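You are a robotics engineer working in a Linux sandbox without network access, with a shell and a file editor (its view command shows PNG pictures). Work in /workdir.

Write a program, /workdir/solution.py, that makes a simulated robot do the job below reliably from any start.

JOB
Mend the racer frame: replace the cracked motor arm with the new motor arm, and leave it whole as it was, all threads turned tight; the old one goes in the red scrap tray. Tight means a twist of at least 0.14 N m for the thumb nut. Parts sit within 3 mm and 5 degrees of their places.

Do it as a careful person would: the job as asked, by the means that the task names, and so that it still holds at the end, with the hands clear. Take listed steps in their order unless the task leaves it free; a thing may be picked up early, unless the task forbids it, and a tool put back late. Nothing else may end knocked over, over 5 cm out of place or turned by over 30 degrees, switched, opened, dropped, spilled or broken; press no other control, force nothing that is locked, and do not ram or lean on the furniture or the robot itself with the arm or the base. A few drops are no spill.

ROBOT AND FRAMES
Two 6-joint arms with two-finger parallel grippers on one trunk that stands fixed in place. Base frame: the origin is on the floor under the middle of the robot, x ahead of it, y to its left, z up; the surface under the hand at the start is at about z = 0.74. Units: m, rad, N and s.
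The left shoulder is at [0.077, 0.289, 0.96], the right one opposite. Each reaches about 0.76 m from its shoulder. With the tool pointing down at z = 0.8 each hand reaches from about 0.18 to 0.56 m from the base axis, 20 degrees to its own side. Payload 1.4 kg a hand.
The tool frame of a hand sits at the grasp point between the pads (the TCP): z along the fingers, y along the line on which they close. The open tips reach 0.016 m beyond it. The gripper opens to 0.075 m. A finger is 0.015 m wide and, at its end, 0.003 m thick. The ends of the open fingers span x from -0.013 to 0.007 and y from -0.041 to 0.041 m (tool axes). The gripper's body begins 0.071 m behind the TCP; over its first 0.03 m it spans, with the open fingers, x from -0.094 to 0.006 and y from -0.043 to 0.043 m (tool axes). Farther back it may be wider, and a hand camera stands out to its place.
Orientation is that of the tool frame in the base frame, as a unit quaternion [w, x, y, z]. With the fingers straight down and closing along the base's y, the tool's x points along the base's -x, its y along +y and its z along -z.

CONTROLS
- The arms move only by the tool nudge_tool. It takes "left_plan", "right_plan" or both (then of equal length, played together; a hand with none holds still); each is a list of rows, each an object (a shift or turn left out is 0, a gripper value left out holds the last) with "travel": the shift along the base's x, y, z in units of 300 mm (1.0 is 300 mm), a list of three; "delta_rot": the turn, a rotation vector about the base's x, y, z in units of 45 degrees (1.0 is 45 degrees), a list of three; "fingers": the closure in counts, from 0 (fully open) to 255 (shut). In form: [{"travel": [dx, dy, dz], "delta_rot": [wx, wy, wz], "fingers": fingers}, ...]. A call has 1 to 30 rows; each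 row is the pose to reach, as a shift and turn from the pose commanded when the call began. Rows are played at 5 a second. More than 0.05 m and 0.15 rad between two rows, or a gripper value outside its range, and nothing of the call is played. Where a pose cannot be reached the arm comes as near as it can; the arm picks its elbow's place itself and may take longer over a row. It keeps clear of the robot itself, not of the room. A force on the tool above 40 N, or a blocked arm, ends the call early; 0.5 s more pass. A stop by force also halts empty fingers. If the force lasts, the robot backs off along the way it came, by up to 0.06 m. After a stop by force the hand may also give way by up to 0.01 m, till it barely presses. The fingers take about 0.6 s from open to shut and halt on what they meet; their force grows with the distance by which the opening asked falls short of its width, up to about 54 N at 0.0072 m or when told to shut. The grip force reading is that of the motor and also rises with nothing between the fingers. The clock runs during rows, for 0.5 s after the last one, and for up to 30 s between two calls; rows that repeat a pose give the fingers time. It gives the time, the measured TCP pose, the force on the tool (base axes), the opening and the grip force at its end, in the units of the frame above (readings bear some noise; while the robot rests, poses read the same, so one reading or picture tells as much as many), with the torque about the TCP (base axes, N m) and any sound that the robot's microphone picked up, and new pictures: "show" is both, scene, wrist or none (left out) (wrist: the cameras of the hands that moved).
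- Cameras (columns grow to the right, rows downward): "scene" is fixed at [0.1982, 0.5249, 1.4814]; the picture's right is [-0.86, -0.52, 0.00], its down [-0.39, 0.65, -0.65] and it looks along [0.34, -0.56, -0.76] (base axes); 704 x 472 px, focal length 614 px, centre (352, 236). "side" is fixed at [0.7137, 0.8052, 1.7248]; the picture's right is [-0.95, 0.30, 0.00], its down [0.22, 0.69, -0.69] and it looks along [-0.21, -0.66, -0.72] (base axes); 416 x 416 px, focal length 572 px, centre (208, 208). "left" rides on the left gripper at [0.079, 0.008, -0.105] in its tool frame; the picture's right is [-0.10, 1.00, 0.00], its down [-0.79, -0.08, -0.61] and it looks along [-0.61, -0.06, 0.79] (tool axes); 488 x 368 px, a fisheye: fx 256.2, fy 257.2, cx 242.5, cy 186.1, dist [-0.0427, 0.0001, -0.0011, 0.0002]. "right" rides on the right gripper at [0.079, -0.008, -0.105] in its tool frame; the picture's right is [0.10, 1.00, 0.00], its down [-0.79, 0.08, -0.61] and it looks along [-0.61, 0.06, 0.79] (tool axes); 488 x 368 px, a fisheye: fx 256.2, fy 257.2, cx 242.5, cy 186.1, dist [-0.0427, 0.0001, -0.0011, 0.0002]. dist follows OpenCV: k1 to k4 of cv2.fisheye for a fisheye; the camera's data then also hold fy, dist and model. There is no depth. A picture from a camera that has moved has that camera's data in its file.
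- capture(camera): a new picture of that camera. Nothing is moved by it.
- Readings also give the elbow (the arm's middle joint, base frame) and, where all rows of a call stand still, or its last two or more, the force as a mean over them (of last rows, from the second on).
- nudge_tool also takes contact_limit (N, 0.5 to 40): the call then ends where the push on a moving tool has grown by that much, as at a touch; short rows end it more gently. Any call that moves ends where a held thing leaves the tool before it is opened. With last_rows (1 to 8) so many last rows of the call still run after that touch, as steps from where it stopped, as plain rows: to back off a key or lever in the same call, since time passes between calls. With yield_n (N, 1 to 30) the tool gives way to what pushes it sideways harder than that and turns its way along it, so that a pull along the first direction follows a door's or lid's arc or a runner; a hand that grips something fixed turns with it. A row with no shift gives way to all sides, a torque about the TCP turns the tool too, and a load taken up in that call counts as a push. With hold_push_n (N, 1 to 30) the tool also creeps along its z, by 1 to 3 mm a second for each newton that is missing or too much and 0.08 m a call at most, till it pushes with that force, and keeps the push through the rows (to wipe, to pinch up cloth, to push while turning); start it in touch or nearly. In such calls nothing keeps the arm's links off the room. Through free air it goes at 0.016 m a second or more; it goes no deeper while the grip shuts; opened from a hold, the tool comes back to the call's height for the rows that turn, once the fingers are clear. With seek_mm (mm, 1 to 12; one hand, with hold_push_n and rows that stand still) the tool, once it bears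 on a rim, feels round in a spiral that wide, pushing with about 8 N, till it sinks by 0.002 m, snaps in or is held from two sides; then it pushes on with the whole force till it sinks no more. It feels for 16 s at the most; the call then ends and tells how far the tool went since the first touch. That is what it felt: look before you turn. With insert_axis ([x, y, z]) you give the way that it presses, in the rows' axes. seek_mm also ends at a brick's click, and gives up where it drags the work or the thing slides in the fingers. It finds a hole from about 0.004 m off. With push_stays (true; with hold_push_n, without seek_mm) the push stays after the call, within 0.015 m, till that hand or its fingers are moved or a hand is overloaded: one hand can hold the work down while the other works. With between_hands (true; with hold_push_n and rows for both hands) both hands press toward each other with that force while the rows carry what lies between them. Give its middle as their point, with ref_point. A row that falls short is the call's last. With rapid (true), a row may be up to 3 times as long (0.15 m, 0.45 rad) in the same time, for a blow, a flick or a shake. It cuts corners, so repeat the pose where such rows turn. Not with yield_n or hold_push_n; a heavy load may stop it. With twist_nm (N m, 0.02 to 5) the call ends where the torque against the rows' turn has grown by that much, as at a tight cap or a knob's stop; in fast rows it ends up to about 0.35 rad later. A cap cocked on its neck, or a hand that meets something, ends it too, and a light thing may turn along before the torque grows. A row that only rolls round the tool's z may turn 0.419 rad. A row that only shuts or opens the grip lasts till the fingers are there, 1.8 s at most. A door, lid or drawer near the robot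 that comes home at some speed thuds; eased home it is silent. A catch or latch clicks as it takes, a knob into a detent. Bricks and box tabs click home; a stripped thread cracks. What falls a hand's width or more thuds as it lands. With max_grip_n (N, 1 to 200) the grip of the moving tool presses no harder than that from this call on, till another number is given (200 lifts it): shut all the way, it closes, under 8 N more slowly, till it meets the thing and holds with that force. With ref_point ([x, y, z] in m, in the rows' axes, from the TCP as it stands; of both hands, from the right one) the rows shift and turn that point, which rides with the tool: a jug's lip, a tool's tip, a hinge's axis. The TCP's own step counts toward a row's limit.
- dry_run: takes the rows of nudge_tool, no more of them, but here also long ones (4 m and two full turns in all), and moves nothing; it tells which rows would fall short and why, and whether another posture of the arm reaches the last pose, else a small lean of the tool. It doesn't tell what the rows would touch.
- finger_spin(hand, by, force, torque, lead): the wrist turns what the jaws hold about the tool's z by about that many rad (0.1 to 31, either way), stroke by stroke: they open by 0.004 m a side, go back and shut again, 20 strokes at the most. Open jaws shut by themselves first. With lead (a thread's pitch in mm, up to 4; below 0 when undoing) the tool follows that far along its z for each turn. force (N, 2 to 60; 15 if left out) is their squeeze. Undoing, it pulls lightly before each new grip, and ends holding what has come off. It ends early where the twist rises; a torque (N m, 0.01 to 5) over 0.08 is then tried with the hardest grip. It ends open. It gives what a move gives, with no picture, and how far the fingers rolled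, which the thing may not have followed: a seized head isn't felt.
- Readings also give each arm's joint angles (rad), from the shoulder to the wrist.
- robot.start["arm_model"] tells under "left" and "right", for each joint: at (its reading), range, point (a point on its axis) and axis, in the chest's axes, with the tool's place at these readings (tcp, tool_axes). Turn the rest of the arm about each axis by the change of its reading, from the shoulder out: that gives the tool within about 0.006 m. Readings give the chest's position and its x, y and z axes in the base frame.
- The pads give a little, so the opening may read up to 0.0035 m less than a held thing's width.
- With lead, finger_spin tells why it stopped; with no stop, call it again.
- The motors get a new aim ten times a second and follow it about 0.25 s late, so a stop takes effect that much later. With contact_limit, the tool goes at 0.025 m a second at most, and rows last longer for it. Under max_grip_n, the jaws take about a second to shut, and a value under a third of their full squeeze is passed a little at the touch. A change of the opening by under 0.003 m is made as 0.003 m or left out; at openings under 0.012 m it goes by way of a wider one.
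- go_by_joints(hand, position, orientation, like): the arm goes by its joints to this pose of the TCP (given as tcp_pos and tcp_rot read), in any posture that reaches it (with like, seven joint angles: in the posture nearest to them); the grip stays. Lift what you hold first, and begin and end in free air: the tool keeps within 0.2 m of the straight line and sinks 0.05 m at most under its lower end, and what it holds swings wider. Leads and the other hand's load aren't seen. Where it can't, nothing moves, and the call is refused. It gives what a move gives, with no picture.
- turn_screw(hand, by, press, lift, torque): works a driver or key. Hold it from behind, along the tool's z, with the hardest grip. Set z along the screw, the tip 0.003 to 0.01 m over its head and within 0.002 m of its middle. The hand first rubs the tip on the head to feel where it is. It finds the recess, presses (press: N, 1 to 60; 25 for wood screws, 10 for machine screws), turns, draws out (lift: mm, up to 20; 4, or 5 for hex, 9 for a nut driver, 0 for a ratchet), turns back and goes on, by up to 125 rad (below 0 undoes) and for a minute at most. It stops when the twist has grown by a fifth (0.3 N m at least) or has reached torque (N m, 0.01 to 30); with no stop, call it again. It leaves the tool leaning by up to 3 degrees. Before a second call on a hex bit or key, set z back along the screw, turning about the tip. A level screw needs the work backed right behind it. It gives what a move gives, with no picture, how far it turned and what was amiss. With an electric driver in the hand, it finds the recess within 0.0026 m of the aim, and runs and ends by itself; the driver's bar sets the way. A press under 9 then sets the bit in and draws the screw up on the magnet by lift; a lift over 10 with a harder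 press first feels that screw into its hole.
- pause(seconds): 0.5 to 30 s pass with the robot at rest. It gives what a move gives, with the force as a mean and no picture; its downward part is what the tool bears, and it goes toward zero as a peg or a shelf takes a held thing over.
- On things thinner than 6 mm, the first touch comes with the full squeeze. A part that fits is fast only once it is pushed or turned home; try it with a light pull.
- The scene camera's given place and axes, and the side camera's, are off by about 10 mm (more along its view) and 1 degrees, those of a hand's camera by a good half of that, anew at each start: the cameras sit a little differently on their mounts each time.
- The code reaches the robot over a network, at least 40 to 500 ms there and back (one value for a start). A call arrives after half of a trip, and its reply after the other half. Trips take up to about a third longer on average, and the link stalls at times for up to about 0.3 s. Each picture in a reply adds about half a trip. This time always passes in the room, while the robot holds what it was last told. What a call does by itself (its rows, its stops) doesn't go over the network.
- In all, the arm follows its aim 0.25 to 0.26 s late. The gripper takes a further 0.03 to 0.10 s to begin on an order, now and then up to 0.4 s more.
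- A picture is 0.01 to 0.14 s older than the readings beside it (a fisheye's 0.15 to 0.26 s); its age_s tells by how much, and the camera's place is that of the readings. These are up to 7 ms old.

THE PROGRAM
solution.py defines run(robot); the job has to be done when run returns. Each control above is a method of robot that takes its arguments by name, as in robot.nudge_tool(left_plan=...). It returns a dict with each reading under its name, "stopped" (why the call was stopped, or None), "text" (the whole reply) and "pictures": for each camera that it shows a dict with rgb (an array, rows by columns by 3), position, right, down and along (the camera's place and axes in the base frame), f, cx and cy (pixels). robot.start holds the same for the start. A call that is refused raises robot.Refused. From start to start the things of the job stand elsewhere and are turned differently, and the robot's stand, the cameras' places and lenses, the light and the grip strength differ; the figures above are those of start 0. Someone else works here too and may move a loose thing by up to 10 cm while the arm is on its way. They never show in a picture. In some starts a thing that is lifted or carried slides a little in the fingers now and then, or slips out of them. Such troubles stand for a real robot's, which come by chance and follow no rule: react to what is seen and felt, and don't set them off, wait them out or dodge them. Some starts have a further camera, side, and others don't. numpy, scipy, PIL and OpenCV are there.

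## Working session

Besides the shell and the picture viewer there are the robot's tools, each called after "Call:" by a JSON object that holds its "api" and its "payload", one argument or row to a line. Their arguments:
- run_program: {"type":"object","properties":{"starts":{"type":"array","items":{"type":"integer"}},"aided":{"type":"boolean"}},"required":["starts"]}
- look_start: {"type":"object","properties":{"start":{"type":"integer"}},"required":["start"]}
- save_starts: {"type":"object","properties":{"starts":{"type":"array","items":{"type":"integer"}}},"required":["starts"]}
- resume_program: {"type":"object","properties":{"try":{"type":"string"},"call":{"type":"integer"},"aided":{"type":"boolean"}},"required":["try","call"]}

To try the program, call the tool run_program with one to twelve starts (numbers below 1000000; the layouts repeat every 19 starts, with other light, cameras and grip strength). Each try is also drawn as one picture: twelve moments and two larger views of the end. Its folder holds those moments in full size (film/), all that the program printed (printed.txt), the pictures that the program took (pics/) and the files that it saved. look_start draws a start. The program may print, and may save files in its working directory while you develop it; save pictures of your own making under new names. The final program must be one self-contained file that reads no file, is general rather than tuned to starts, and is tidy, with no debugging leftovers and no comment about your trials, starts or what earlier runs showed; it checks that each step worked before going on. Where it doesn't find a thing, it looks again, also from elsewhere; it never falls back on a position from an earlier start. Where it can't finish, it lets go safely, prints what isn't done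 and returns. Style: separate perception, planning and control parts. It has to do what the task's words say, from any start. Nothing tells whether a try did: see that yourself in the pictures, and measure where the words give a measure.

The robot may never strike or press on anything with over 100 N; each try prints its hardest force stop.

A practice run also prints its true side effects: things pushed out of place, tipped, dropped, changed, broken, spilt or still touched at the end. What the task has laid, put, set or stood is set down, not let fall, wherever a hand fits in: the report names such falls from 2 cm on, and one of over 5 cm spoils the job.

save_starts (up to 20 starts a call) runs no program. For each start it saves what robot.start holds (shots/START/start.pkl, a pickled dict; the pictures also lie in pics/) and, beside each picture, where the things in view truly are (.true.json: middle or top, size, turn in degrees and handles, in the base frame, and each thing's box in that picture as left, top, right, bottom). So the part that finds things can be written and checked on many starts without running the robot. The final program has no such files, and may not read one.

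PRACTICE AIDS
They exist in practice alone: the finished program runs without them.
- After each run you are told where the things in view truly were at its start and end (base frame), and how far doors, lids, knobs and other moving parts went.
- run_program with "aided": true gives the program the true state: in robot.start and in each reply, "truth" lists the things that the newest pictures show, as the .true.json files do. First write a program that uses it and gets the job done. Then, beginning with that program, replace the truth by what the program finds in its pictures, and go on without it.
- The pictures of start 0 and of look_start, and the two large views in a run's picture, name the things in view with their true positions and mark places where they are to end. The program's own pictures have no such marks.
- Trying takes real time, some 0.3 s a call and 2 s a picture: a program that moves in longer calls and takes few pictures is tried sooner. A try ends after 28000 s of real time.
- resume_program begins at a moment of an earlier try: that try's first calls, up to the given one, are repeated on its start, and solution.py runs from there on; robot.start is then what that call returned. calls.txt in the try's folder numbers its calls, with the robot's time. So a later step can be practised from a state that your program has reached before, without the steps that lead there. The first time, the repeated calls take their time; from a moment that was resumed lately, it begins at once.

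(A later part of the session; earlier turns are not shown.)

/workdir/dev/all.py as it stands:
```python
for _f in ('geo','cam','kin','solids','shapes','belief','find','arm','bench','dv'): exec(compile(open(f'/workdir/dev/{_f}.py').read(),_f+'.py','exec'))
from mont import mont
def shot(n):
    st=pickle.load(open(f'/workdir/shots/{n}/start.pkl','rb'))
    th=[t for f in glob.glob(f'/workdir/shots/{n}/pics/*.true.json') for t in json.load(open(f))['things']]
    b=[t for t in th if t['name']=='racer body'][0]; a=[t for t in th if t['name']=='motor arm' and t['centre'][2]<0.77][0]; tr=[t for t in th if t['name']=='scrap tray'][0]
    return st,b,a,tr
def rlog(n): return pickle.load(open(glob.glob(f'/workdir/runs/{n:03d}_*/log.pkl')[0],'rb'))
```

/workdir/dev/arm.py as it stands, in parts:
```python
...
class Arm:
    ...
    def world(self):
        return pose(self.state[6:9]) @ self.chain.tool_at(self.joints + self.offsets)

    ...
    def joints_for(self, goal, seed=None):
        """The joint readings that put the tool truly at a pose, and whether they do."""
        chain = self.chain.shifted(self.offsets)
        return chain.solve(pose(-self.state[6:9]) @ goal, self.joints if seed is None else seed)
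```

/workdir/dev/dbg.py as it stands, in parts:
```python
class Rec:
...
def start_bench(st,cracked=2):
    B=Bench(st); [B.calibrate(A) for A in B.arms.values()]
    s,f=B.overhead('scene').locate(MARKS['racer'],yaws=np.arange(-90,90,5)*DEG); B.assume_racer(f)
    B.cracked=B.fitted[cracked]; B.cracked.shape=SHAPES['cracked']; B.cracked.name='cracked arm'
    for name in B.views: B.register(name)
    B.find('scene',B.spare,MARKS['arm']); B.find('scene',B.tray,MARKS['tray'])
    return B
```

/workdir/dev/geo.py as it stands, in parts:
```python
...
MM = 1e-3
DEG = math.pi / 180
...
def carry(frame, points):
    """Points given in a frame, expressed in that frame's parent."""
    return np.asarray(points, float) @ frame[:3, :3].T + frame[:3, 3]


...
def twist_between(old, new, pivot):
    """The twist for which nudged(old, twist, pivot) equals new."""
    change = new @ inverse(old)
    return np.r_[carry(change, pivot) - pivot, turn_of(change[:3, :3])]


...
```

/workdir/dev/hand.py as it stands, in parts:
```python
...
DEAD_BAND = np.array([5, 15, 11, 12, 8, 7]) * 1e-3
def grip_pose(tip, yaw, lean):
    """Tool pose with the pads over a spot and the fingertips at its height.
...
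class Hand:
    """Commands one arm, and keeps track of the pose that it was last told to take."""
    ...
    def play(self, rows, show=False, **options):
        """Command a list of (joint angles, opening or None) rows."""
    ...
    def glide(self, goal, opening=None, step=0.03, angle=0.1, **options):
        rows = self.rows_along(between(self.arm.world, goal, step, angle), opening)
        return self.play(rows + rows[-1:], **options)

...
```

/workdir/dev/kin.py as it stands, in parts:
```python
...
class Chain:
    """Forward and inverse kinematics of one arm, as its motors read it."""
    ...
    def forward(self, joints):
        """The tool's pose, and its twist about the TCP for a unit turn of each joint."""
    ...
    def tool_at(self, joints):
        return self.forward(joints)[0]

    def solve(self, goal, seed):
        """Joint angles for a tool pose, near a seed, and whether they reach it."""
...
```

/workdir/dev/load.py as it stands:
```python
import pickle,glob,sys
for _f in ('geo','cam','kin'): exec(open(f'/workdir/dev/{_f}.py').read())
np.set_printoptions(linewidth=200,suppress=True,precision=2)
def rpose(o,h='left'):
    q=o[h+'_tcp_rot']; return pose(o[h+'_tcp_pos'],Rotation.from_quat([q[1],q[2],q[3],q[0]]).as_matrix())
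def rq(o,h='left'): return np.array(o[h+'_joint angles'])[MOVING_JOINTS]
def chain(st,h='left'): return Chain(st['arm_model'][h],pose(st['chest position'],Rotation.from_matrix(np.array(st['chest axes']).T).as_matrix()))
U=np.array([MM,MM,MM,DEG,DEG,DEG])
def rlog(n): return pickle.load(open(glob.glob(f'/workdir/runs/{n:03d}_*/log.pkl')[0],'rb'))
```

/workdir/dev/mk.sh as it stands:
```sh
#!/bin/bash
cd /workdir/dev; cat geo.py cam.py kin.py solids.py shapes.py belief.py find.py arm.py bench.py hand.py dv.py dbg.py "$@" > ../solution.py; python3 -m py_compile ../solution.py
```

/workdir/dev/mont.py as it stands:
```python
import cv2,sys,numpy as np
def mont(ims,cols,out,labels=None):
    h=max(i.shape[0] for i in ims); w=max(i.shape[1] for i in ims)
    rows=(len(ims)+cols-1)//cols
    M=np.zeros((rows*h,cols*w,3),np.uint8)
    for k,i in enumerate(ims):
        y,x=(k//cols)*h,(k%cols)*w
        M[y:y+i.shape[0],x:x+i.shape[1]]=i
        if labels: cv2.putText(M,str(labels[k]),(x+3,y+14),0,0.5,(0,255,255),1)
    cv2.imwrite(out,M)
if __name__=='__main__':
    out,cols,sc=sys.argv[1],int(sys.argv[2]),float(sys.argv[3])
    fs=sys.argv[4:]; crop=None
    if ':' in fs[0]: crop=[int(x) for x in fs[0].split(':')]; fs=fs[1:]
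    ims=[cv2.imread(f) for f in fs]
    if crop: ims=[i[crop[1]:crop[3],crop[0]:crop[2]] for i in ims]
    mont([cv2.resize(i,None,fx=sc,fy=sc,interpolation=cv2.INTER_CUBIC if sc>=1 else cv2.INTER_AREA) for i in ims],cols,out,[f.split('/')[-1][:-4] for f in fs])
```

```bash
cd /workdir/dev; cat > t20.py <<'EOF'
exec(open('/workdir/dev/all.py').read())
out,ch=pickle.load(open('/workdir/runs/011_start4/out.pkl','rb'))
C=Chain.__new__(Chain); C.__dict__=ch
last=None
for tag,aim,q,look,T,R,F in out:
    A=C.tool_at(aim); e=twist_between(A,R,A[:3,3])/U
    if tag.startswith('dith'):
        print(tag,'dq',np.round((q-aim)*1e3).astype(int),'err',np.round(e,1),'true-read',np.round((T[:3,3]-R[:3,3]-(out[0][4][:3,3]-out[0][5][:3,3]))/MM,1),F)
EOF
python3 t20.py
```

```text
dith00 dq [ 1  2 -5  7 -2 -4] err [-0.8 -0.6  0.4  0.   0.2 -0.3] true-read [-0.7 -2.2 -0. ] [-2.9  0.8 -0.8]
dith00 dq [  0   0  27 -10   2   0] err [-4.1  1.6 -7.2  0.4  0.9  0.1] true-read [-0.8 -3.2 -0.5] [ 0.7 -0.5 -0.6]
dith00 dq [-4  2 17 -8  0 -4] err [-1.9  2.9 -5.6  0.3  0.6 -0. ] true-read [-0.7 -2.9 -0.1] [-2.7  0.8 -0.5]
dith00 dq [ 0  2 -1 -2  1 -1] err [ 0.5  0.1 -0.7  0.  -0.1 -0. ] true-read [-0.6 -2.8 -0.1] [-0.6  0.3 -0.9]
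dith00 dq [-2  3  2 -4 -1 -2] err [ 0.2  0.9 -2.2  0.   0.1 -0. ] true-read [-0.7 -3.  -0.2] [-2.   1.4 -0.5]
dith00 dq [ 1  4 19 -9  1 -1] err [-2.9  0.2 -7.   0.3  0.7 -0.1] true-read [-0.8 -3.4 -0.6] [ 2.4 -0.6 -0.3]
dith00 dq [ 0 -2 11 -7  2 -1] err [-0.6  0.5 -1.7  0.2  0.  -0. ] true-read [-0.4 -2.  -0.1] [ 0.8  1.1 -0.2]
dith00 dq [ 0  0  8 -3  2  1] err [-1.4  0.8 -2.5  0.2  0.3  0.1] true-read [-0.7 -2.9 -0.1] [-3.7  1.1 -0.1]
dith01 dq [ 0 -6  8 -5  2  1] err [ 0.   0.2  1.1  0.1 -0.2  0.1] true-read [-0.9 -3.1 -0.2] [ 0.5  0.8 -0.4]
dith01 dq [ 0  5 -5  4  0 -1] err [-0.2  0.4 -1.2  0.1  0.2 -0. ] true-read [-0.6 -2.6 -3.9] [-4.7  0.5  0.4]
dith01 dq [ 0  2 17 -8 -1  1] err [-2.5  0.5 -5.6  0.1  0.6  0. ] true-read [-0.6 -3.  -0.4] [-1.6 -0.1  0.1]
dith01 dq [  1   7 -25  13   1  -1] err [ 1.9 -0.9  2.9 -0.  -0.3 -0.1] true-read [-0.5 -2.6 -0.2] [0.6 0.4 0.2]
dith01 dq [ -1   3  20 -13   0  -3] err [-2.2  1.5 -7.   0.2  0.6 -0.1] true-read [-0.8 -3.2 -0.4] [-3.   0.7 -0.4]
dith01 dq [ 1 -3 13 -6  0  1] err [-1.6 -0.1 -1.9  0.1  0.2 -0. ] true-read [-0.7 -3.  -0.1] [-0.5  0.1  0.3]
dith01 dq [ 0  3 10 -7 -2  0] err [-1.1  0.3 -4.2  0.   0.3 -0. ] true-read [-1.  -3.6 -0.4] [ 2.1 -2.1  0.6]
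dith01 dq [ 1  4  9 -6 -1 -1] err [-1.6 -0.4 -4.4  0.1  0.4 -0.1] true-read [-1.1 -3.6 -0.6] [ 2.3 -0.6 -0.2]
dith02 dq [-2 -2 -4  3 -1  1] err [ 0.7  0.8  2.1 -0.1 -0.1  0.1] true-read [-0.8 -2.6  0.1] [-0.7  0.1 -0.1]
dith02 dq [ 1 -7 10  0  0  1] err [-1.7  0.2  0.8  0.   0.2  0. ] true-read [-1.5 -3.4 -2.6] [-4.5  1.7  0.3]
dith02 dq [ 1  4 -4  7 -1  0] err [-1.1 -0.2 -1.3  0.1  0.4 -0. ] true-read [-0.7 -2.  -0.4] [ 1.9 -0.8 -0.3]
dith02 dq [-1 -7  5 -5  0  2] err [ 0.8  0.2  2.2 -0.1 -0.4  0.1] true-read [-0.6 -2.2  0.1] [-2.9  1.5 -0.9]
dith02 dq [ 0 -2 17 -7 -1  4] err [-2.4  0.3 -3.7  0.   0.5  0.2] true-read [-1.  -2.9 -0.8] [ 2.2 -0.5  0.3]
dith02 dq [ 1  4 -3  1  0 -3] err [-0.2 -0.3 -1.4  0.1  0.1 -0.2] true-read [-0.5 -2.2 -0.1] [-1.9  0.1 -0.9]
dith02 dq [ 1 -7 17 -7  1  4] err [-1.7  0.2 -1.2  0.   0.2  0.2] true-read [-1.1 -3.7 -0.2] [ 1.2 -0.5 -0.1]
dith02 dq [ 1  1 -7  4  2  1] err [ 0.7 -0.4  1.4  0.1 -0.2  0. ] true-read [-0.9 -3.4 -0.2] [-0.6  0.   0.2]
dith10 dq [ 2  3 -5  7  2  2] err [-0.7 -0.5 -0.1  0.2  0.2 -0. ] true-read [ 6.2 -5.8  1.3] [-1.3  0.7 -0.4]
dith10 dq [ 1  1  0  4 -2 -3] err [-1.3 -0.5 -0.6  0.   0.3 -0.3] true-read [ 6.5 -5.5  1. ] [-1.3  1.2 -0.4]
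dith10 dq [ 1  8  3  0  3 -3] err [-1.6  1.  -4.2  0.5  0.5 -0.2] true-read [ 6.1 -5.5  0.8] [ 1.2 -0.4 -1.1]
dith10 dq [ 0  7 -5  7  0 -2] err [-0.9  0.2 -1.9  0.2  0.5 -0.2] true-read [ 6.6 -5.5  1.1] [-1.3  0.3 -0.4]
dith10 dq [ 0  9  2  3 -1 -2] err [-2.1  1.1 -4.4  0.3  0.7 -0.1] true-read [ 6.5 -5.4  0.7] [-0.1 -0.4  0. ]
dith10 dq [ 1  3 -1 -1 -3 -2] err [-0.2 -1.  -1.1 -0.1  0.1 -0.1] true-read [ 5.7 -7.   1.1] [0.6 0.  0.3]
dith10 dq [ 2  6  4 -3  1 -1] err [-1.5 -0.3 -3.8  0.2  0.3 -0.2] true-read [ 6.2 -6.6  0.9] [ 0.4  0.4 -1. ]
dith10 dq [ 1  9  0 -2  1 -2] err [-0.4  0.  -3.7  0.2  0.3 -0.2] true-read [ 5.8 -6.8  1. ] [ 1.1 -0.8  0.3]
dith11 dq [ 2  3 -6  5  0 -1] err [-0.1 -0.9  0.1  0.   0.1 -0.1] true-read [ 6.1 -6.2  1. ] [ 1.1 -0.8  0.6]
dith11 dq [-1  4  1  4 -1 -3] err [-1.4  0.9 -2.2  0.2  0.5 -0.1] true-read [ 5.9 -5.5  0.9] [ 0.9 -0.7 -0.7]
dith11 dq [  2   4 -11   7   0  -1] err [ 0.9 -1.3  0.9  0.  -0.  -0.1] true-read [ 5.9 -5.9  1.2] [0.2 0.  0.5]
dith11 dq [ 1  6 -7  2  1 -4] err [ 0.8 -0.7 -0.9  0.1  0.  -0.2] true-read [ 6.  -6.2  1.4] [-0.9  0.3 -0.4]
dith11 dq [ 3  3 -2  1  1 -3] err [-0.3 -1.1 -0.7  0.1  0.1 -0.3] true-read [ 6.1 -6.3  1.4] [-0.7  1.2  0. ]
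dith11 dq [ 2  2 12 -5  0  0] err [-3.   0.3 -3.7  0.2  0.5 -0.1] true-read [ 6.8 -5.6  1. ] [-2.9  2.1 -0.3]
dith11 dq [-2  7 -2  5  3 -2] err [-0.5  1.8 -2.6  0.4  0.4 -0. ] true-read [ 6.  -6.9  1.2] [-1.6  0.5 -0.3]
dith11 dq [3 5 6 1 2 1] err [-3.   0.2 -3.5  0.4  0.5 -0.1] true-read [ 6.4 -6.1  1.2] [-2.5  1.9  0.4]
dith12 dq [ 0  4  3  0 -3 -2] err [-1.4  0.4 -2.5  0.   0.4 -0.1] true-read [ 5.9 -5.6  0.8] [ 1.8 -1.3  0.3]
dith12 dq [ 1  4 -3  2  2  0] err [-0.  -0.1 -0.8  0.2  0.1 -0.1] true-read [ 5.9 -6.9  1.2] [-1.4 -0.2 -0.4]
dith12 dq [-2  3  2  0 -2 -1] err [-0.8  1.1 -2.1  0.   0.3  0.1] true-read [ 6.  -6.1  0.9] [ 0.4 -0.2  0. ]
dith12 dq [ 0  2 -6  3 -3 -3] err [ 0.6 -0.9  0.4 -0.2  0.  -0.2] true-read [ 6.5 -5.8  1.2] [-1.   0.4  0.4]
dith12 dq [ 1  8 -6  6  1  0] err [-0.7  0.1 -2.   0.3  0.4 -0. ] true-read [ 5.8 -6.1  0.8] [ 0.9 -2.3  0.4]
dith12 dq [ 2  8  6  0  0 -3] err [-3.   0.6 -5.3  0.4  0.7 -0.3] true-read [ 6.3 -5.6  0.9] [-0.8  0.3 -0.2]
dith12 dq [ 1 10 -4  4  1 -4] err [-0.8  0.1 -3.3  0.3  0.4 -0.3] true-read [ 6.  -6.   0.5] [ 0.4 -0.6 -0.3]
dith12 dq [ 2  3 -5  6  0 -2] err [-0.4 -0.6 -0.2  0.1  0.2 -0.2] true-read [ 5.8 -6.6  1.4] [-2.   0.4  0. ]
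```

```bash
cd /workdir/dev; cat e5.py e6.py e7.py; ls /workdir/runs; cat t12.py
```

```text
def pad_pose(tip,yaw,lean):
    R=tool_axes(yaw,lean); p=np.array(tip)-R@np.array([-0.5,0,10])*MM
    p[2]=tip[2]+(16*math.cos(lean)+5.5*abs(math.sin(lean)))*MM
    return pose(p,R)
def stroke(L,tip,y0,y1,lean,rise,step=0.125):
    n=math.ceil(abs(y1-y0)/step)
    return [pad_pose(tip+(0,0,rise*k/n),y0+(y1-y0)*k/n,lean) for k in range(1,n+1)]
def rebuild(robot,path,n):
    log=pickle.load(open(path,'rb'))
    class F: start=log[0][2]
    _,B,L,R=setup(type('X',(),dict(start=F.start,Refused=Exception))())
    robot=Rec(robot); L.robot=R.robot=robot; robot.log=log[:n+1]; robot.n=n
    for name,kw,o in log[1:n+1]:
        if name!='nudge_tool': continue
        for h in (L,R):
            if h.side+'_plan' in kw:
                r=kw[h.side+'_plan'][-1]
                h.aim=nudged(h.aim,np.r_[np.array(r['travel'])*.3,np.array(r['delta_rot'])*45*DEG],h.aim[:3,3])
            h.note(o)
    for h in (L,R): h.aim_joints=h.chain.solve(h.aim,h.joints)[0]
    return robot,B,L,R
def rep(L,tag): print('[%d]'%L.robot.n,tag,tshow(L.reply,'thumb nut')[:1],tshow(L.reply,'racer body'),fshow(L),'yaw %.1f'%(yaw_of(L.tool@pose((0,0,0),TOOL_DOWN))/DEG))
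def run(robot):
    robot,B,L,R=rebuild(robot,'/workdir/runs/006_start3/log.pkl',72)
    try:
        nut=B.nuts[0]; nut.seat=flat_pose(-52*MM,0,39*MM); nut.frame=B.jig@nut.seat; lean=15*DEG; y0,y1=-55*DEG,40*DEG
        tip=nut.frame[:3,3]+(0,0,0.004)
        f=B.sight_jig(L,L.view(),16); f=B.sight_jig(L,L.view()); print(f.share)
        servo(B,L,pad_pose(tip,y0,lean),1,step=0.01)
        L.grip(0.0,6,max_grip_n=25,show='wrist'); rep(L,'gripped')
        nut.seated=False
        for dz in (0.004,0.012,0.03):
            servo(B,L,pad_pose(tip+(0,0,dz),y0,lean),1,step=0.004); rep(L,'up')
        servo(B,L,pad_pose(tip+(0,0,0.012),y1,lean),2); rep(L,'over')
        servo(B,L,pad_pose(tip+(0,0,0.004),y1,lean),1,step=0.003); rep(L,'near')
        servo(B,L,pad_pose(tip+(0,0,-0.001),y1,lean),1,step=0.002); rep(L,'on')
        for k in range(27):
            dz=-min(k*95/360,6)*MM
            rows=L.rows_along(stroke(L,tip+(0,0,dz-0.001),y1,y0,lean,-0.00026,0.125),0.0)
            L.play([(L.aim_joints,0.0)]*5+rows+rows[-1:],max_grip_n=12,show='wrist' if k<4 or k>20 else None); rep(L,'cw %d'%k)
            rows=L.rows_along(stroke(L,tip+(0,0,dz),y0,y1,lean,0),0.032)
            L.play([(L.aim_joints,0.032)]*2+rows+rows[-1:])
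    finally: robot.save()
def run(robot):
    robot,B,L,R=rebuild(robot,'/workdir/runs/008_start3/log.pkl',137)
    try:
        nut=B.nuts[0]; nut.frame=B.jig@nut.seat; lean=15*DEG; y0,y1=-55*DEG,40*DEG
        tip=nut.frame[:3,3]+(0,0,0.004)
        f=B.sight_jig(L,L.view(),16); f=B.sight_jig(L,L.view()); print(f.share)
        for k in range(4):
            servo(B,L,pad_pose(tip,y1,lean),1,step=0.01,opening=0.032)
            L.grip(0.0,8,max_grip_n=(25,200,200,200)[k]); rep(L,'gripped')
            for y in np.arange(y1,y0,-6*DEG)[1:]:
                rows=L.rows_along([pad_pose(tip,y,lean)],0.0)
                L.play(rows*4)
                print(k,'%.0f'%(y/DEG),tshow(L.reply,'thumb nut')[0][1],tshow(L.reply,'racer body')[0][1],fshow(L),((L.aim_joints-L.joints)*1e3).round(0))
            L.grip(0.032,4); rep(L,'open')
    finally: robot.save()
def at(x,y,z): return np.array([x,y,0.74+z*MM])
def run(robot):
    robot,B,L,R=rebuild(robot,'/workdir/runs/008_start3/log.pkl',79)
    try:
        B.nuts[0].seated=False; lean=15*DEG; y0=-55*DEG
        f=B.sight_jig(L,L.view(),16); f=B.sight_jig(L,L.view()); print(f.share)
        def go(p,**kw): L.glide(p,show='wrist',**kw); print('[%d]'%robot.n,twist_between(p,L.tool,p[:3,3])/U,fshow(L))
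        go(pad_pose(at(0.428,0.15,85),y0,lean)); go(pad_pose(at(0.34,0.30,85),y0,lean))
        go(pad_pose(at(0.34,0.30,20),y0,lean)); go(pad_pose(at(0.34,0.30,5),y0,lean),step=0.004); print(tshow(L.reply,'thumb nut'))
        L.grip(0.034,4,show='wrist'); go(pad_pose(at(0.34,0.30,30),y0,lean)); go(pad_pose(at(0.34,0.30,85),y0,lean)); print(tshow(L.reply,'thumb nut'))
        nut=B.nuts[1]; nut.frame=B.jig@nut.seat; tip=nut.frame[:3,3]+(0,0,0.004); y0,y1=-90*DEG,45*DEG
        servo(B,L,pad_pose(tip+(0,0,0.05),y0,lean),1,10); servo(B,L,pad_pose(tip+(0,0,0.02),y0,lean),1); servo(B,L,pad_pose(tip,y0,lean),1,step=0.01)
        nut.seated=False
        for k in range(18):
            dz=min(k*130/360,6)*MM
            rows=L.rows_along(stroke(L,tip+(0,0,dz-0.001),y0,y1,lean,0.0003,0.14),0.0)
            L.play([(L.aim_joints,0.0)]*4+rows+rows[-1:],max_grip_n=40); print(k,tshow(L.reply,'thumb nut'),fshow(L))
            if k==17: break
            rows=L.rows_along(stroke(L,tip+(0,0,dz),y1,y0,lean,0,0.14),0.032)
            L.play([(L.aim_joints,0.032)]*2+rows+rows[-1:])
        go(pad_pose(tip+(0,0,0.02),y1,lean),step=0.004); go(pad_pose(tip+(0,0,0.05),y1,lean));  go(pad_pose(tip+(0,0,0.05),0,lean))
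        go(pad_pose(at(0.38,0.33,85),0,lean)); go(pad_pose(at(0.38,0.33,20),0,lean)); go(pad_pose(at(0.38,0.33,5),0,lean),step=0.004); print(tshow(L.reply,'thumb nut'))
        L.grip(0.034,4,show='wrist'); go(pad_pose(at(0.38,0.33,30),0,lean)); go(pad_pose(at(0.38,0.33,85),0,lean)); print(tshow(L.reply,'thumb nut'))
        lean=10*DEG
        servo(B,L,pad_pose(at(0.48,0.15,90),0,lean),1,10,opening=0.05); servo(B,L,pad_pose(at(0.48,0.15,55),0,lean),1); servo(B,L,pad_pose(at(0.48,0.15,36),0,lean),1,step=0.006)
        L.grip(0.0,7,max_grip_n=30,show='wrist'); print(fshow(L),tshow(L.reply,'clamp plate'))
        for z in (40,46,56,90): go(pad_pose(at(0.48,0.15,z),0,lean),step=0.004 if z<60 else 0.02); print(tshow(L.reply,'clamp plate','racer body'))
        go(pad_pose(at(0.38,0.42,90),0,lean)); go(pad_pose(at(0.38,0.42,25),0,lean)); go(pad_pose(at(0.38,0.42,8),0,lean),step=0.004); print(tshow(L.reply,'clamp plate'))
        L.grip(0.05,4,show='wrist'); go(pad_pose(at(0.38,0.42,40),0,lean));  go(pad_pose(at(0.38,0.42,90),0,lean)); print(tshow(L.reply,'clamp plate'))
        for x,y,z,yaw,ln in [(0.49,0.34,70,0,0),(0.51,0.33,45,-107,0),(0.48,0.15,90,0,0),(0.50,0.15,62,0,0),(0.50,0.16,62,45,0),(0.48,0.13,62,-45,0),(0.47,0.12,62,-90,0),(0.445,0.115,62,-135,0),(0.445,0.115,40,-135,0),(0.445,0.115,90,-135,0)]:
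            go(pad_pose(at(x,y,z),yaw*DEG,ln*DEG),opening=0.075 if z!=40 else 0.04)
    finally: robot.save()
002_start1
003_start3
004_start3
005_start3
006_start3
007_start1
007_start2
007_start3
008_start3
009_start3
010_start3
011_start0
011_start4
exec(open('load.py').read())
import json
TOOL_DOWN = np.diag([-1.0, 1.0, -1.0])
def tool_axes(yaw, lean=0.0): return turn((0, 0, yaw)) @ turn((0, -lean, 0)) @ TOOL_DOWN
def pad_pose(tip,yaw,lean):
    R=tool_axes(yaw,lean); p=np.array(tip)-R@np.array([-0.5,0,10])*MM
    p[2]=tip[2]+(16*math.cos(lean)+5.5*abs(math.sin(lean)))*MM
    return pose(p,R)
def ok(ch,p,yaw,lean,sh):
    j1=math.atan2(p[1]-sh,p[0]-0.077)
    seed=ch.zero.copy(); seed[0]*=1
    best=None
    for roll in (0,-1.5,1.5):
        s=ch.zero.copy(); s[5]=roll
        q,r=ch.solve(pad_pose(p,yaw,lean),s)
        if r: return q
    return None
def show(ch,p,yaw,sh,leans=(-20,-10,0,10,20,30,40)):
    out=''
    for l in leans:
        q=ok(ch,p,yaw,l*DEG,sh)
        out+=' -- ' if q is None else '%3d '%(100*min(np.min(q-ch.limits[:,0]),np.min(ch.limits[:,1]-q),0.99))
    return out
for n in range(19):
    st=pickle.load(open(f'/workdir/shots/{n}/start.pkl','rb'))
    th=[t for f in glob.glob(f'/workdir/shots/{n}/pics/*.true.json') for t in json.load(open(f))['things']]
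    b=[t for t in th if t['name']=='racer body'][0]['centre']; a=[t for t in th if t['name']=='motor arm' and t['centre'][2]<0.77][0]
    L,R=chain(st,'left'),chain(st,'right')
    if n==0: print(L.limits,L.zero,R.zero)
    r=0.06; seat=np.array([b[0]-r*.707,b[1]-r*.707,0.764])
    y=a['yaw']*DEG; pk=np.array([a['centre'][0]+(r-0.0695)*math.cos(y),a['centre'][1]+(r-0.0695)*math.sin(y),0.741])
    print(n,b[:2],np.round(st['chest position'],3),a['centre'][:2],a['yaw'])
    print('   L seat -135:',show(L,seat,-135*DEG,.289),'| 45:',show(L,seat,45*DEG,.289),' || pick same',show(L,pk,y,.289),'| opp',show(L,pk,wrap(y+math.pi),.289))
    print('   R seat -135:',show(R,seat,-135*DEG,-.289),'| 45:',show(R,seat,45*DEG,-.289))
```

```bash
cd /workdir/runs; cut -c1-220 010_start3/printed.txt | head -120
```

```text
calib 0.925531914893617
calib 0.92
0.8357843137254902
[82] [-2.1   0.44 -1.78 -0.01  0.2  -0.07] F [-0.5, -0.1, -0.6] T [-0.04, -0.01, -0.02] w 20.8 g 22
[83] [-0.23  1.32 -0.65  0.1  -0.24  0.12] F [1.1, -0.3, -0.6] T [0.01, -0.01, 0.01] w 20.8 g 22
[84] [-2.64  1.13 -2.81  0.16  0.37  0.05] F [0.3, 0.5, 1.0] T [0.02, 0.03, -0.01] w 20.8 g 22
[85] [-0.2   0.51 -1.57  0.21 -0.05  0.  ] F [-0.3, -0.6, 0.6] T [-0.01, 0.02, -0.02] w 20.8 g 22
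[([0.341, 0.296, 0.752], -94.0, 0), ([0.532, 0.15, 0.781], -90.0, 0)]
[87] [ 2.45  0.59  0.11  0.11 -0.25  0.02] F [0.8, 0.1, -1.3] T [0.05, -0.03, 0.04] w 33.8 g 0
[88] [ 1.07  0.5  -1.17 -0.05 -0.03  0.08] F [0.4, 0.0, -1.4] T [0.02, -0.07, 0.01] w 33.8 g 0
[([0.341, 0.296, 0.748], -94.0, 0), ([0.532, 0.15, 0.781], -90.0, 0)]
[89]  fit 0.79 611 err [ 1.08 -0.37  0.12  0.51 -0.08  0.46]
[90]  fit 0.76 554 err [ 0.13 -0.92  1.77  0.45  0.09 -0.11]
[91]  fit 0.79 521 err [-0.1  -0.9   1.29  0.4  -0.16 -0.15]
0 [([0.341, 0.296, 0.748], -94.0, 0), ([0.533, 0.151, 0.781], 46.0, 1)] F [-0.8, 0.2, 1.9] T [-0.08, -0.11, -0.05] w 20.8 g 37
1 [([0.341, 0.296, 0.748], -94.0, 0), ([0.532, 0.15, 0.782], -179.0, 1)] F [0.7, 1.1, 1.6] T [-0.04, -0.05, -0.06] w 20.3 g 37
2 [([0.341, 0.296, 0.748], -94.0, 0), ([0.532, 0.15, 0.782], -45.0, 1)] F [-3.2, 1.6, -0.1] T [-0.1, -0.1, -0.05] w 20.8 g 38
3 [([0.341, 0.296, 0.748], -94.0, 0), ([0.532, 0.15, 0.782], 90.0, 0)] F [-2.5, 1.9, 0.6] T [-0.09, -0.08, -0.04] w 20.3 g 38
4 [([0.341, 0.296, 0.748], -94.0, 0), ([0.532, 0.15, 0.783], -134.0, 0)] F [-3.6, 1.4, 0.2] T [-0.05, -0.09, -0.06] w 20.8 g 38
5 [([0.341, 0.296, 0.748], -94.0, 0), ([0.532, 0.15, 0.783], 1.0, 0)] F [-3.2, 1.6, 0.5] T [-0.06, -0.09, -0.05] w 20.3 g 35
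6 [([0.341, 0.296, 0.748], -94.0, 0), ([0.532, 0.149, 0.784], 136.0, 1)] F [-2.5, 2.0, 0.0] T [-0.06, -0.09, -0.03] w 20.8 g 38
7 [([0.341, 0.296, 0.748], -94.0, 0), ([0.532, 0.149, 0.784], -89.0, 0)] F [-2.0, 1.2, -0.9] T [-0.06, -0.1, -0.05] w 20.3 g 38
8 [([0.341, 0.296, 0.748], -94.0, 0), ([0.532, 0.15, 0.784], 47.0, 0)] F [-3.3, 1.1, 0.9] T [-0.03, -0.09, -0.05] w 20.8 g 34
9 [([0.341, 0.296, 0.748], -94.0, 0), ([0.532, 0.15, 0.785], -178.0, 1)] F [-2.9, 1.4, 0.4] T [-0.07, -0.15, -0.01] w 20.3 g 36
10 [([0.341, 0.296, 0.748], -94.0, 0), ([0.532, 0.15, 0.785], -43.0, 1)] F [-0.6, 1.2, 2.9] T [-0.09, -0.07, -0.04] w 20.8 g 37
11 [([0.341, 0.296, 0.748], -94.0, 0), ([0.532, 0.15, 0.785], 93.0, 1)] F [3.0, -0.4, 1.3] T [-0.06, -0.03, -0.01] w 20.3 g 38
12 [([0.341, 0.296, 0.748], -94.0, 0), ([0.532, 0.15, 0.786], -131.0, 1)] F [-2.6, 1.9, 0.5] T [-0.07, -0.12, -0.06] w 20.8 g 34
13 [([0.341, 0.296, 0.748], -94.0, 0), ([0.532, 0.149, 0.786], 4.0, 0)] F [-4.3, 2.3, -0.4] T [-0.05, -0.15, -0.04] w 20.5 g 38
14 [([0.341, 0.296, 0.748], -94.0, 0), ([0.532, 0.15, 0.787], 139.0, 0)] F [-2.7, 2.6, 0.2] T [-0.08, -0.11, -0.02] w 20.8 g 38
15 [([0.341, 0.296, 0.748], -94.0, 0), ([0.531, 0.15, 0.787], -86.0, 1)] F [-2.2, 1.3, 2.8] T [-0.04, -0.05, 0.03] w 20.5 g 38
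16 [([0.341, 0.296, 0.748], -94.0, 0), ([0.532, 0.15, 0.788], 55.0, 1)] F [-0.2, 0.6, -0.3] T [-0.01, -0.02, -0.01] w 20.5 g 37
17 [([0.341, 0.296, 0.748], -94.0, 0), ([0.532, 0.149, 0.787], -169.0, 1)] F [-0.5, 0.7, 0.8] T [-0.04, 0.0, 0.02] w 20.8 g 38
[127] [-1.13  2.28 -2.83  0.39  0.34  0.13] F [3.3, -1.2, -0.5] T [0.03, 0.0, -0.01] w 20.8 g 38
[128] [-0.97  2.62 -6.96  0.41  0.35  0.03] F [2.3, -1.4, -0.9] T [0.01, -0.03, -0.03] w 20.8 g 38
[129] [-1.87  1.42 -7.35  0.4   0.67  0.01] F [2.2, -0.6, 0.1] T [0.02, 0.0, 0.05] w 20.8 g 38
[130] [-1.28  0.4  -2.31  0.22  0.41 -0.03] F [2.7, -0.5, 0.1] T [0.03, 0.06, 0.06] w 20.8 g 38
[131] [-1.88  0.36 -2.67  0.27  0.41 -0.37] F [-0.8, 0.4, 0.5] T [0.0, 0.01, -0.01] w 20.8 g 38
[132] [-1.88 -0.03 -1.9   0.11  0.52 -0.04] F [-0.9, -0.4, 1.0] T [0.03, 0.02, -0.03] w 20.8 g 38
[([0.341, 0.296, 0.748], -94.0, 0), ([0.372, 0.323, 0.751], 145.0, 0)]
[134] [-0.98 -1.08  0.05  0.11  0.06 -0.15] F [0.5, 0.0, -1.6] T [0.0, -0.04, -0.01] w 33.8 g 0
[135] [-1.79  0.12 -1.42  0.2   0.18  0.09] F [-0.1, -0.7, -1.3] T [0.01, -0.07, -0.03] w 33.8 g 0
[([0.341, 0.296, 0.748], -94.0, 0), ([0.372, 0.323, 0.748], 145.0, 0)]
[136]  fit 0.89 507 err [-1.58 -0.57 -0.44  0.23  0.52 -0.1 ]
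[137]  fit 0.79 442 err [-1.59 -0.81 -2.15  0.26  0.47 -0.05]
[138]  fit 0.76 364 err [-0.51 -1.12 -1.58  0.12 -0.03  0.01]
F [0.5, 0.9, 0.6] T [0.01, -0.01, -0.02] w 29.4 g 28 [([0.48, 0.149, 0.779], -90.0, 0)]
[140] [-0.8   0.14 -3.92  0.06  0.27 -0.06] F [-0.7, -0.2, -0.2] T [-0.02, -0.05, 0.02] w 29.4 g 28
[([0.479, 0.149, 0.781], -90.0, 0), ([0.48, 0.149, 0.763], -90.0, 0)]
[141] [-0.97  0.19 -6.55  0.16  0.37 -0.15] F [0.8, -0.7, -0.4] T [-0.02, 0.0, 0.01] w 29.4 g 28
[([0.479, 0.15, 0.783], -90.0, 1), ([0.48, 0.149, 0.763], -90.0, 0)]
[142] [-1.01  0.94 -6.19  0.25  0.59 -0.13] F [1.7, -0.8, -0.1] T [0.03, 0.05, 0.02] w 29.4 g 28
[([0.478, 0.15, 0.794], -90.0, 1), ([0.48, 0.149, 0.763], -90.0, 0)]
[143] [-0.54  0.86 -4.86  0.1   0.23 -0.11] F [0.4, 0.6, -0.6] T [0.01, -0.02, 0.02] w 29.4 g 28
[([0.479, 0.149, 0.829], -90.0, 1), ([0.48, 0.149, 0.763], -90.0, 0)]
[144] [-2.99 -0.42 -2.5  -0.15  0.57  0.09] F [-1.6, -1.3, -0.9] T [0.03, 0.0, -0.01] w 29.4 g 28
[145] [-2.19 -0.52 -2.57 -0.02  0.46 -0.13] F [1.2, -0.1, 0.1] T [-0.03, 0.04, 0.02] w 29.4 g 28
[146] [-1.35 -0.28 -2.43  0.1   0.22 -0.11] F [0.6, 1.0, -0.5] T [0.01, -0.01, 0.0] w 29.4 g 28
[([0.377, 0.415, 0.751], -90.0, 1)]
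[148] [-1.01  0.62 -2.4   0.07  0.11  0.12] F [-0.5, -0.4, -1.4] T [0.02, 0.01, 0.04] w 50.2 g 0
[149] [-1.19 -0.21 -2.79  0.08  0.11  0.  ] F [0.1, 0.4, -0.7] T [0.02, -0.01, 0.0] w 50.2 g 0
[([0.377, 0.415, 0.75], -90.0, 0)]
[150] [-0.26 -0.04 -1.57 -0.13 -0.19 -0.42] F [-2.6, 0.0, 0.0] T [-0.03, -0.03, 0.01] w 74.9 g 0
[151] [-3.3   0.26 -6.46 -0.09  0.48 -0.04] F [2.1, 0.1, -1.3] T [-0.06, 0.02, 0.02] w 74.9 g 0
[152] [ 0.34 -0.55  0.32 -0.18 -0.   -0.2 ] F [-2.1, 0.8, 0.0] T [0.0, -0.01, -0.03] w 74.9 g 0
[153] [-0.53 -3.23 -0.36 -0.17  0.01 -0.2 ] F [-3.0, 0.6, -0.4] T [-0.02, 0.01, 0.05] w 74.9 g 0
[154] [-1.34  1.26 -4.39  0.12  0.49 -0.35] F [2.5, -0.8, -0.9] T [0.03, 0.02, -0.04] w 74.9 g 0
[155] [-3.46  1.49 -5.86  0.25  0.75  0.01] F [3.5, -1.5, 0.1] T [0.01, 0.03, 0.02] w 74.9 g 0
[156] [-1.8   0.92 -5.17  0.12  0.32 -0.13] F [4.0, -1.6, -0.1] T [0.01, 0.01, 0.03] w 74.9 g 0
[157] [-0.37  0.31 -2.77 -0.08  0.14  0.28] F [1.0, -0.6, -0.8] T [-0.01, 0.0, 0.01] w 74.9 g 0
[158] [ 0.07 -0.51 -2.51 -0.01 -0.31 -0.58] F [1.0, -0.5, 0.0] T [0.03, 0.08, 0.01] w 54.9 g 0
[159] [ 0.25  1.21 -4.08  0.08  0.09 -0.08] F [-0.1, -0.2, -0.4] T [-0.02, -0.01, 0.02] w 74.9 g 0
```

View /workdir/start0/pics/000_scene.png

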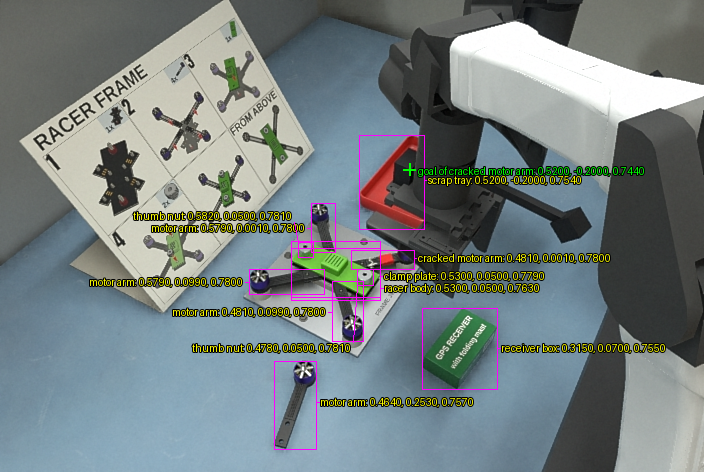

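```bash
cd /workdir/dev; cat > e9.py <<'EOF'
def steer(L,miss,floor=0.5):
    A=L.arm; way=np.sign(miss)*(np.abs(miss)>0.0008)
    lead=L.aim_joints-A.joints
    lead=np.where(way!=0,way*np.clip(way*lead,floor*DEAD_BAND,4*DEAD_BAND),lead*0.8)
    L.play([(A.joints+lead+miss,None)]*2)
def run(robot):
    robot=Rec(robot); B=start_bench(robot.start); L=Hand(robot,B,'left'); A=L.arm; out=[]; rng=np.random.default_rng(0)
    print(A.chain.limits.T)
    try:
        for k,(p,yaw,lean) in enumerate((((0.052,0,0.075),0,25),((-0.042,-0.042,0.07),-135,0))):
            at=lambda d: grip_pose(carry(B.jig.world,p)+d,yaw*DEG,lean*DEG)
            L.glide(at(np.zeros(3)),0.03)
            for mode in ('all.5','all.2','wrist.5','wrist.2'):
              res=[]
              for i in range(8):
                d=rng.normal(size=3)*0.001; goal=at(d); L.glide(at(d+np.r_[rng.normal(size=2)*.001,0.008]),step=0.005); L.glide(goal,step=0.004); es=[]
                for it in range(9):
                    tip=carry(A.world,(0,0,0.016)); e=twist_between(A.world,goal,tip); es.append(e/U)
                    if np.hypot(*e[:2])<0.0004 and abs(e[2])<0.002: break
                    if mode.startswith('wrist') and abs(e[2])<0.002:
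                        T,J=A.chain.forward(A.joints+A.offsets); J=J.copy(); J[:3]+=np.cross(J[3:].T,tip-A.world[:3,3]).T
                        miss=np.zeros(6); miss[3:]=np.linalg.solve(J[[0,1,5],3:],e[[0,1,5]])
                    else: miss=A.joints_for(goal)[0]-A.joints
                    steer(L,miss,float('0'+mode[-2:]))
                res.append(len(es)-1); out.append((k,mode,np.array(es)))
              print(k,mode,res)
    finally: pickle.dump(out,open('out.pkl','wb'))
EOF
./mk.sh e9.py
```

```text
(no output)
```

Call:
{"api": "run_program", "payload": {
  "starts": [4,3,7]
}}

```text
start 4: the program ran to its end; ended at 620 s after 483 calls; force stops 0; side effects: none; picture: runs/012_start4/film.png
truly, at the start (base frame, m): motor arm middle [0.579, 0.101, 0.78], turned -45.0 degrees; motor arm middle [0.579, 0.199, 0.78], turned 45.0 degrees; motor arm middle [0.481, 0.199, 0.78], turned 135.0 degrees; motor arm middle [0.514, 0.387, 0.757], turned 166.0 degrees; clamp plate middle [0.53, 0.15, 0.779], turned -90.0 degrees; thumb nut middle [0.478, 0.15, 0.781], turned -90.0 degrees; thumb nut middle [0.582, 0.15, 0.781], turned -90.0 degrees; cracked motor arm middle [0.481, 0.101, 0.78], turned -135.0 degrees; red scrap tray top [0.52, -0.1, 0.744], turned -90.0 degrees; receiver box middle [0.315, 0.17, 0.755], turned -96.0 degrees; racer body middle [0.53, 0.15, 0.763], turned -90.0 degrees; scrap tray middle [0.52, -0.1, 0.754], turned -90.0 degrees
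truly, at the end (base frame, m): motor arm middle [0.579, 0.101, 0.78], turned -45.0 degrees; motor arm middle [0.579, 0.199, 0.78], turned 45.0 degrees; motor arm middle [0.481, 0.199, 0.78], turned 135.0 degrees; motor arm middle [0.514, 0.387, 0.757], turned 166.0 degrees; clamp plate middle [0.53, 0.15, 0.779], turned -90.0 degrees; thumb nut middle [0.478, 0.15, 0.781], turned -90.0 degrees; thumb nut middle [0.582, 0.15, 0.781], turned -90.0 degrees; cracked motor arm middle [0.481, 0.101, 0.78], turned -135.0 degrees; red scrap tray top [0.52, -0.1, 0.744], turned -90.0 degrees; racer body middle [0.53, 0.15, 0.763], turned -90.0 degrees; receiver box middle [0.315, 0.17, 0.755], turned -96.0 degrees; scrap tray middle [0.52, -0.1, 0.754], turned -90.0 degrees; leaflet middle [0.827, 0.248, 0.873], turned -101.0 degrees
[[-2.58 -1.54  0.03 -1.54  0.03 -2.06]
 [ 3.02  2.06  3.05  1.54  3.11  2.06]]
0 all.5 [0, 8, 3, 2, 7, 8, 8, 1]
0 all.2 [3, 4, 8, 8, 1, 4, 5, 6]
0 wrist.5 [2, 5, 8, 8, 7, 8, 3, 8]
0 wrist.2 [7, 6, 3, 4, 4, 8, 3, 6]
1 all.5 [4, 7, 8, 8, 8, 8, 5, 8]
1 all.2 [0, 2, 6, 1, 0, 6, 8, 8]
1 wrist.5 [7, 2, 7, 2, 7, 8, 8, 5]
1 wrist.2 [5, 8, 5, 3, 6, 1, 8, 0]

start 3: the program ran to its end; ended at 586 s after 370 calls; force stops 0; side effects: none; picture: runs/012_start3/film.png
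truly, at the start (base frame, m): motor arm middle [0.529, 0.101, 0.78], turned -45.0 degrees; motor arm middle [0.529, 0.199, 0.78], turned 45.0 degrees; motor arm middle [0.431, 0.199, 0.78], turned 135.0 degrees; motor arm middle [0.515, 0.344, 0.757], turned -107.0 degrees; clamp plate middle [0.48, 0.15, 0.779], turned -90.0 degrees; thumb nut middle [0.428, 0.15, 0.781], turned -90.0 degrees; thumb nut middle [0.532, 0.15, 0.781], turned -90.0 degrees; cracked motor arm middle [0.431, 0.101, 0.78], turned -135.0 degrees; red scrap tray top [0.47, -0.1, 0.744], turned -90.0 degrees; receiver box middle [0.265, 0.17, 0.755], turned -96.0 degrees; racer body middle [0.48, 0.15, 0.763], turned -90.0 degrees; scrap tray middle [0.47, -0.1, 0.754], turned -90.0 degrees
truly, at the end (base frame, m): motor arm middle [0.529, 0.101, 0.78], turned -45.0 degrees; motor arm middle [0.529, 0.199, 0.78], turned 45.0 degrees; motor arm middle [0.431, 0.199, 0.78], turned 135.0 degrees; motor arm middle [0.515, 0.344, 0.757], turned -107.0 degrees; clamp plate middle [0.48, 0.15, 0.779], turned -90.0 degrees; thumb nut middle [0.428, 0.15, 0.781], turned -90.0 degrees; thumb nut middle [0.532, 0.15, 0.781], turned -90.0 degrees; cracked motor arm middle [0.431, 0.101, 0.78], turned -135.0 degrees; red scrap tray top [0.47, -0.1, 0.744], turned -90.0 degrees; racer body middle [0.48, 0.15, 0.763], turned -90.0 degrees; receiver box middle [0.265, 0.17, 0.755], turned -96.0 degrees; scrap tray middle [0.47, -0.1, 0.754], turned -90.0 degrees; leaflet middle [0.773, 0.231, 0.873], turned -78.0 degrees
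[[-2.58 -1.54  0.03 -1.54  0.03 -2.06]
 [ 3.02  2.06  3.05  1.54  3.11  2.06]]
0 all.5 [8, 8, 1, 7, 1, 6, 4, 1]
0 all.2 [8, 1, 1, 7, 6, 0, 3, 3]
0 wrist.5 [6, 4, 4, 8, 2, 1, 2, 0]
0 wrist.2 [5, 6, 1, 2, 5, 6, 2, 0]
1 all.5 [5, 8, 1, 2, 0, 5, 5, 8]
1 all.2 [2, 0, 3, 8, 8, 4, 8, 0]
1 wrist.5 [2, 3, 0, 0, 6, 0, 2, 6]
1 wrist.2 [3, 7, 2, 1, 0, 1, 5, 8]

start 7: the program crashed; ended at 0 s after 0 calls; force stops 0; side effects: none; picture: runs/012_start7/film.png
truly, at the start (base frame, m): motor arm middle [0.579, 0.001, 0.78], turned -45.0 degrees; motor arm middle [0.579, 0.099, 0.78], turned 45.0 degrees; motor arm middle [0.481, 0.099, 0.78], turned 135.0 degrees; motor arm middle [0.538, 0.241, 0.757], turned 44.0 degrees; clamp plate middle [0.53, 0.05, 0.779], turned -90.0 degrees; thumb nut middle [0.478, 0.05, 0.781], turned -90.0 degrees; thumb nut middle [0.582, 0.05, 0.781], turned -90.0 degrees; cracked motor arm middle [0.481, 0.001, 0.78], turned -135.0 degrees; red scrap tray top [0.52, -0.2, 0.744], turned -90.0 degrees; receiver box middle [0.315, 0.07, 0.755], turned -96.0 degrees; scrap tray middle [0.52, -0.2, 0.754], turned -90.0 degrees; racer body middle [0.53, 0.05, 0.763], turned -90.0 degrees
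truly, at the end (base frame, m): motor arm middle [0.579, 0.001, 0.78], turned -45.0 degrees; motor arm middle [0.579, 0.099, 0.78], turned 45.0 degrees; motor arm middle [0.481, 0.099, 0.78], turned 135.0 degrees; motor arm middle [0.538, 0.241, 0.757], turned 44.0 degrees; clamp plate middle [0.53, 0.05, 0.779], turned -90.0 degrees; thumb nut middle [0.478, 0.05, 0.781], turned -90.0 degrees; thumb nut middle [0.582, 0.05, 0.781], turned -90.0 degrees; cracked motor arm middle [0.481, 0.001, 0.78], turned -135.0 degrees; red scrap tray top [0.52, -0.2, 0.744], turned -90.0 degrees; receiver box middle [0.315, 0.07, 0.755], turned -96.0 degrees; scrap tray middle [0.52, -0.2, 0.754], turned -90.0 degrees; racer body middle [0.53, 0.05, 0.763], turned -90.0 degrees
[[-2.58 -1.54  0.03 -1.54  0.03 -2.06]
 [ 3.02  2.06  3.05  1.54  3.11  2.06]]
Traceback (most recent call last):
  File "solution.py", line 913, in run
    L.glide(at(np.zeros(3)),0.03)
    ~~~~~~~^^^^^^^^^^^^^^^^^^^^^^
  File "solution.py", line 859, in glide
    rows = self.rows_along(between(self.arm.world, goal, step, angle), opening)
  File "solution.py", line 853, in rows_along
    raise RuntimeError("out of reach")
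RuntimeError: out of reach
```

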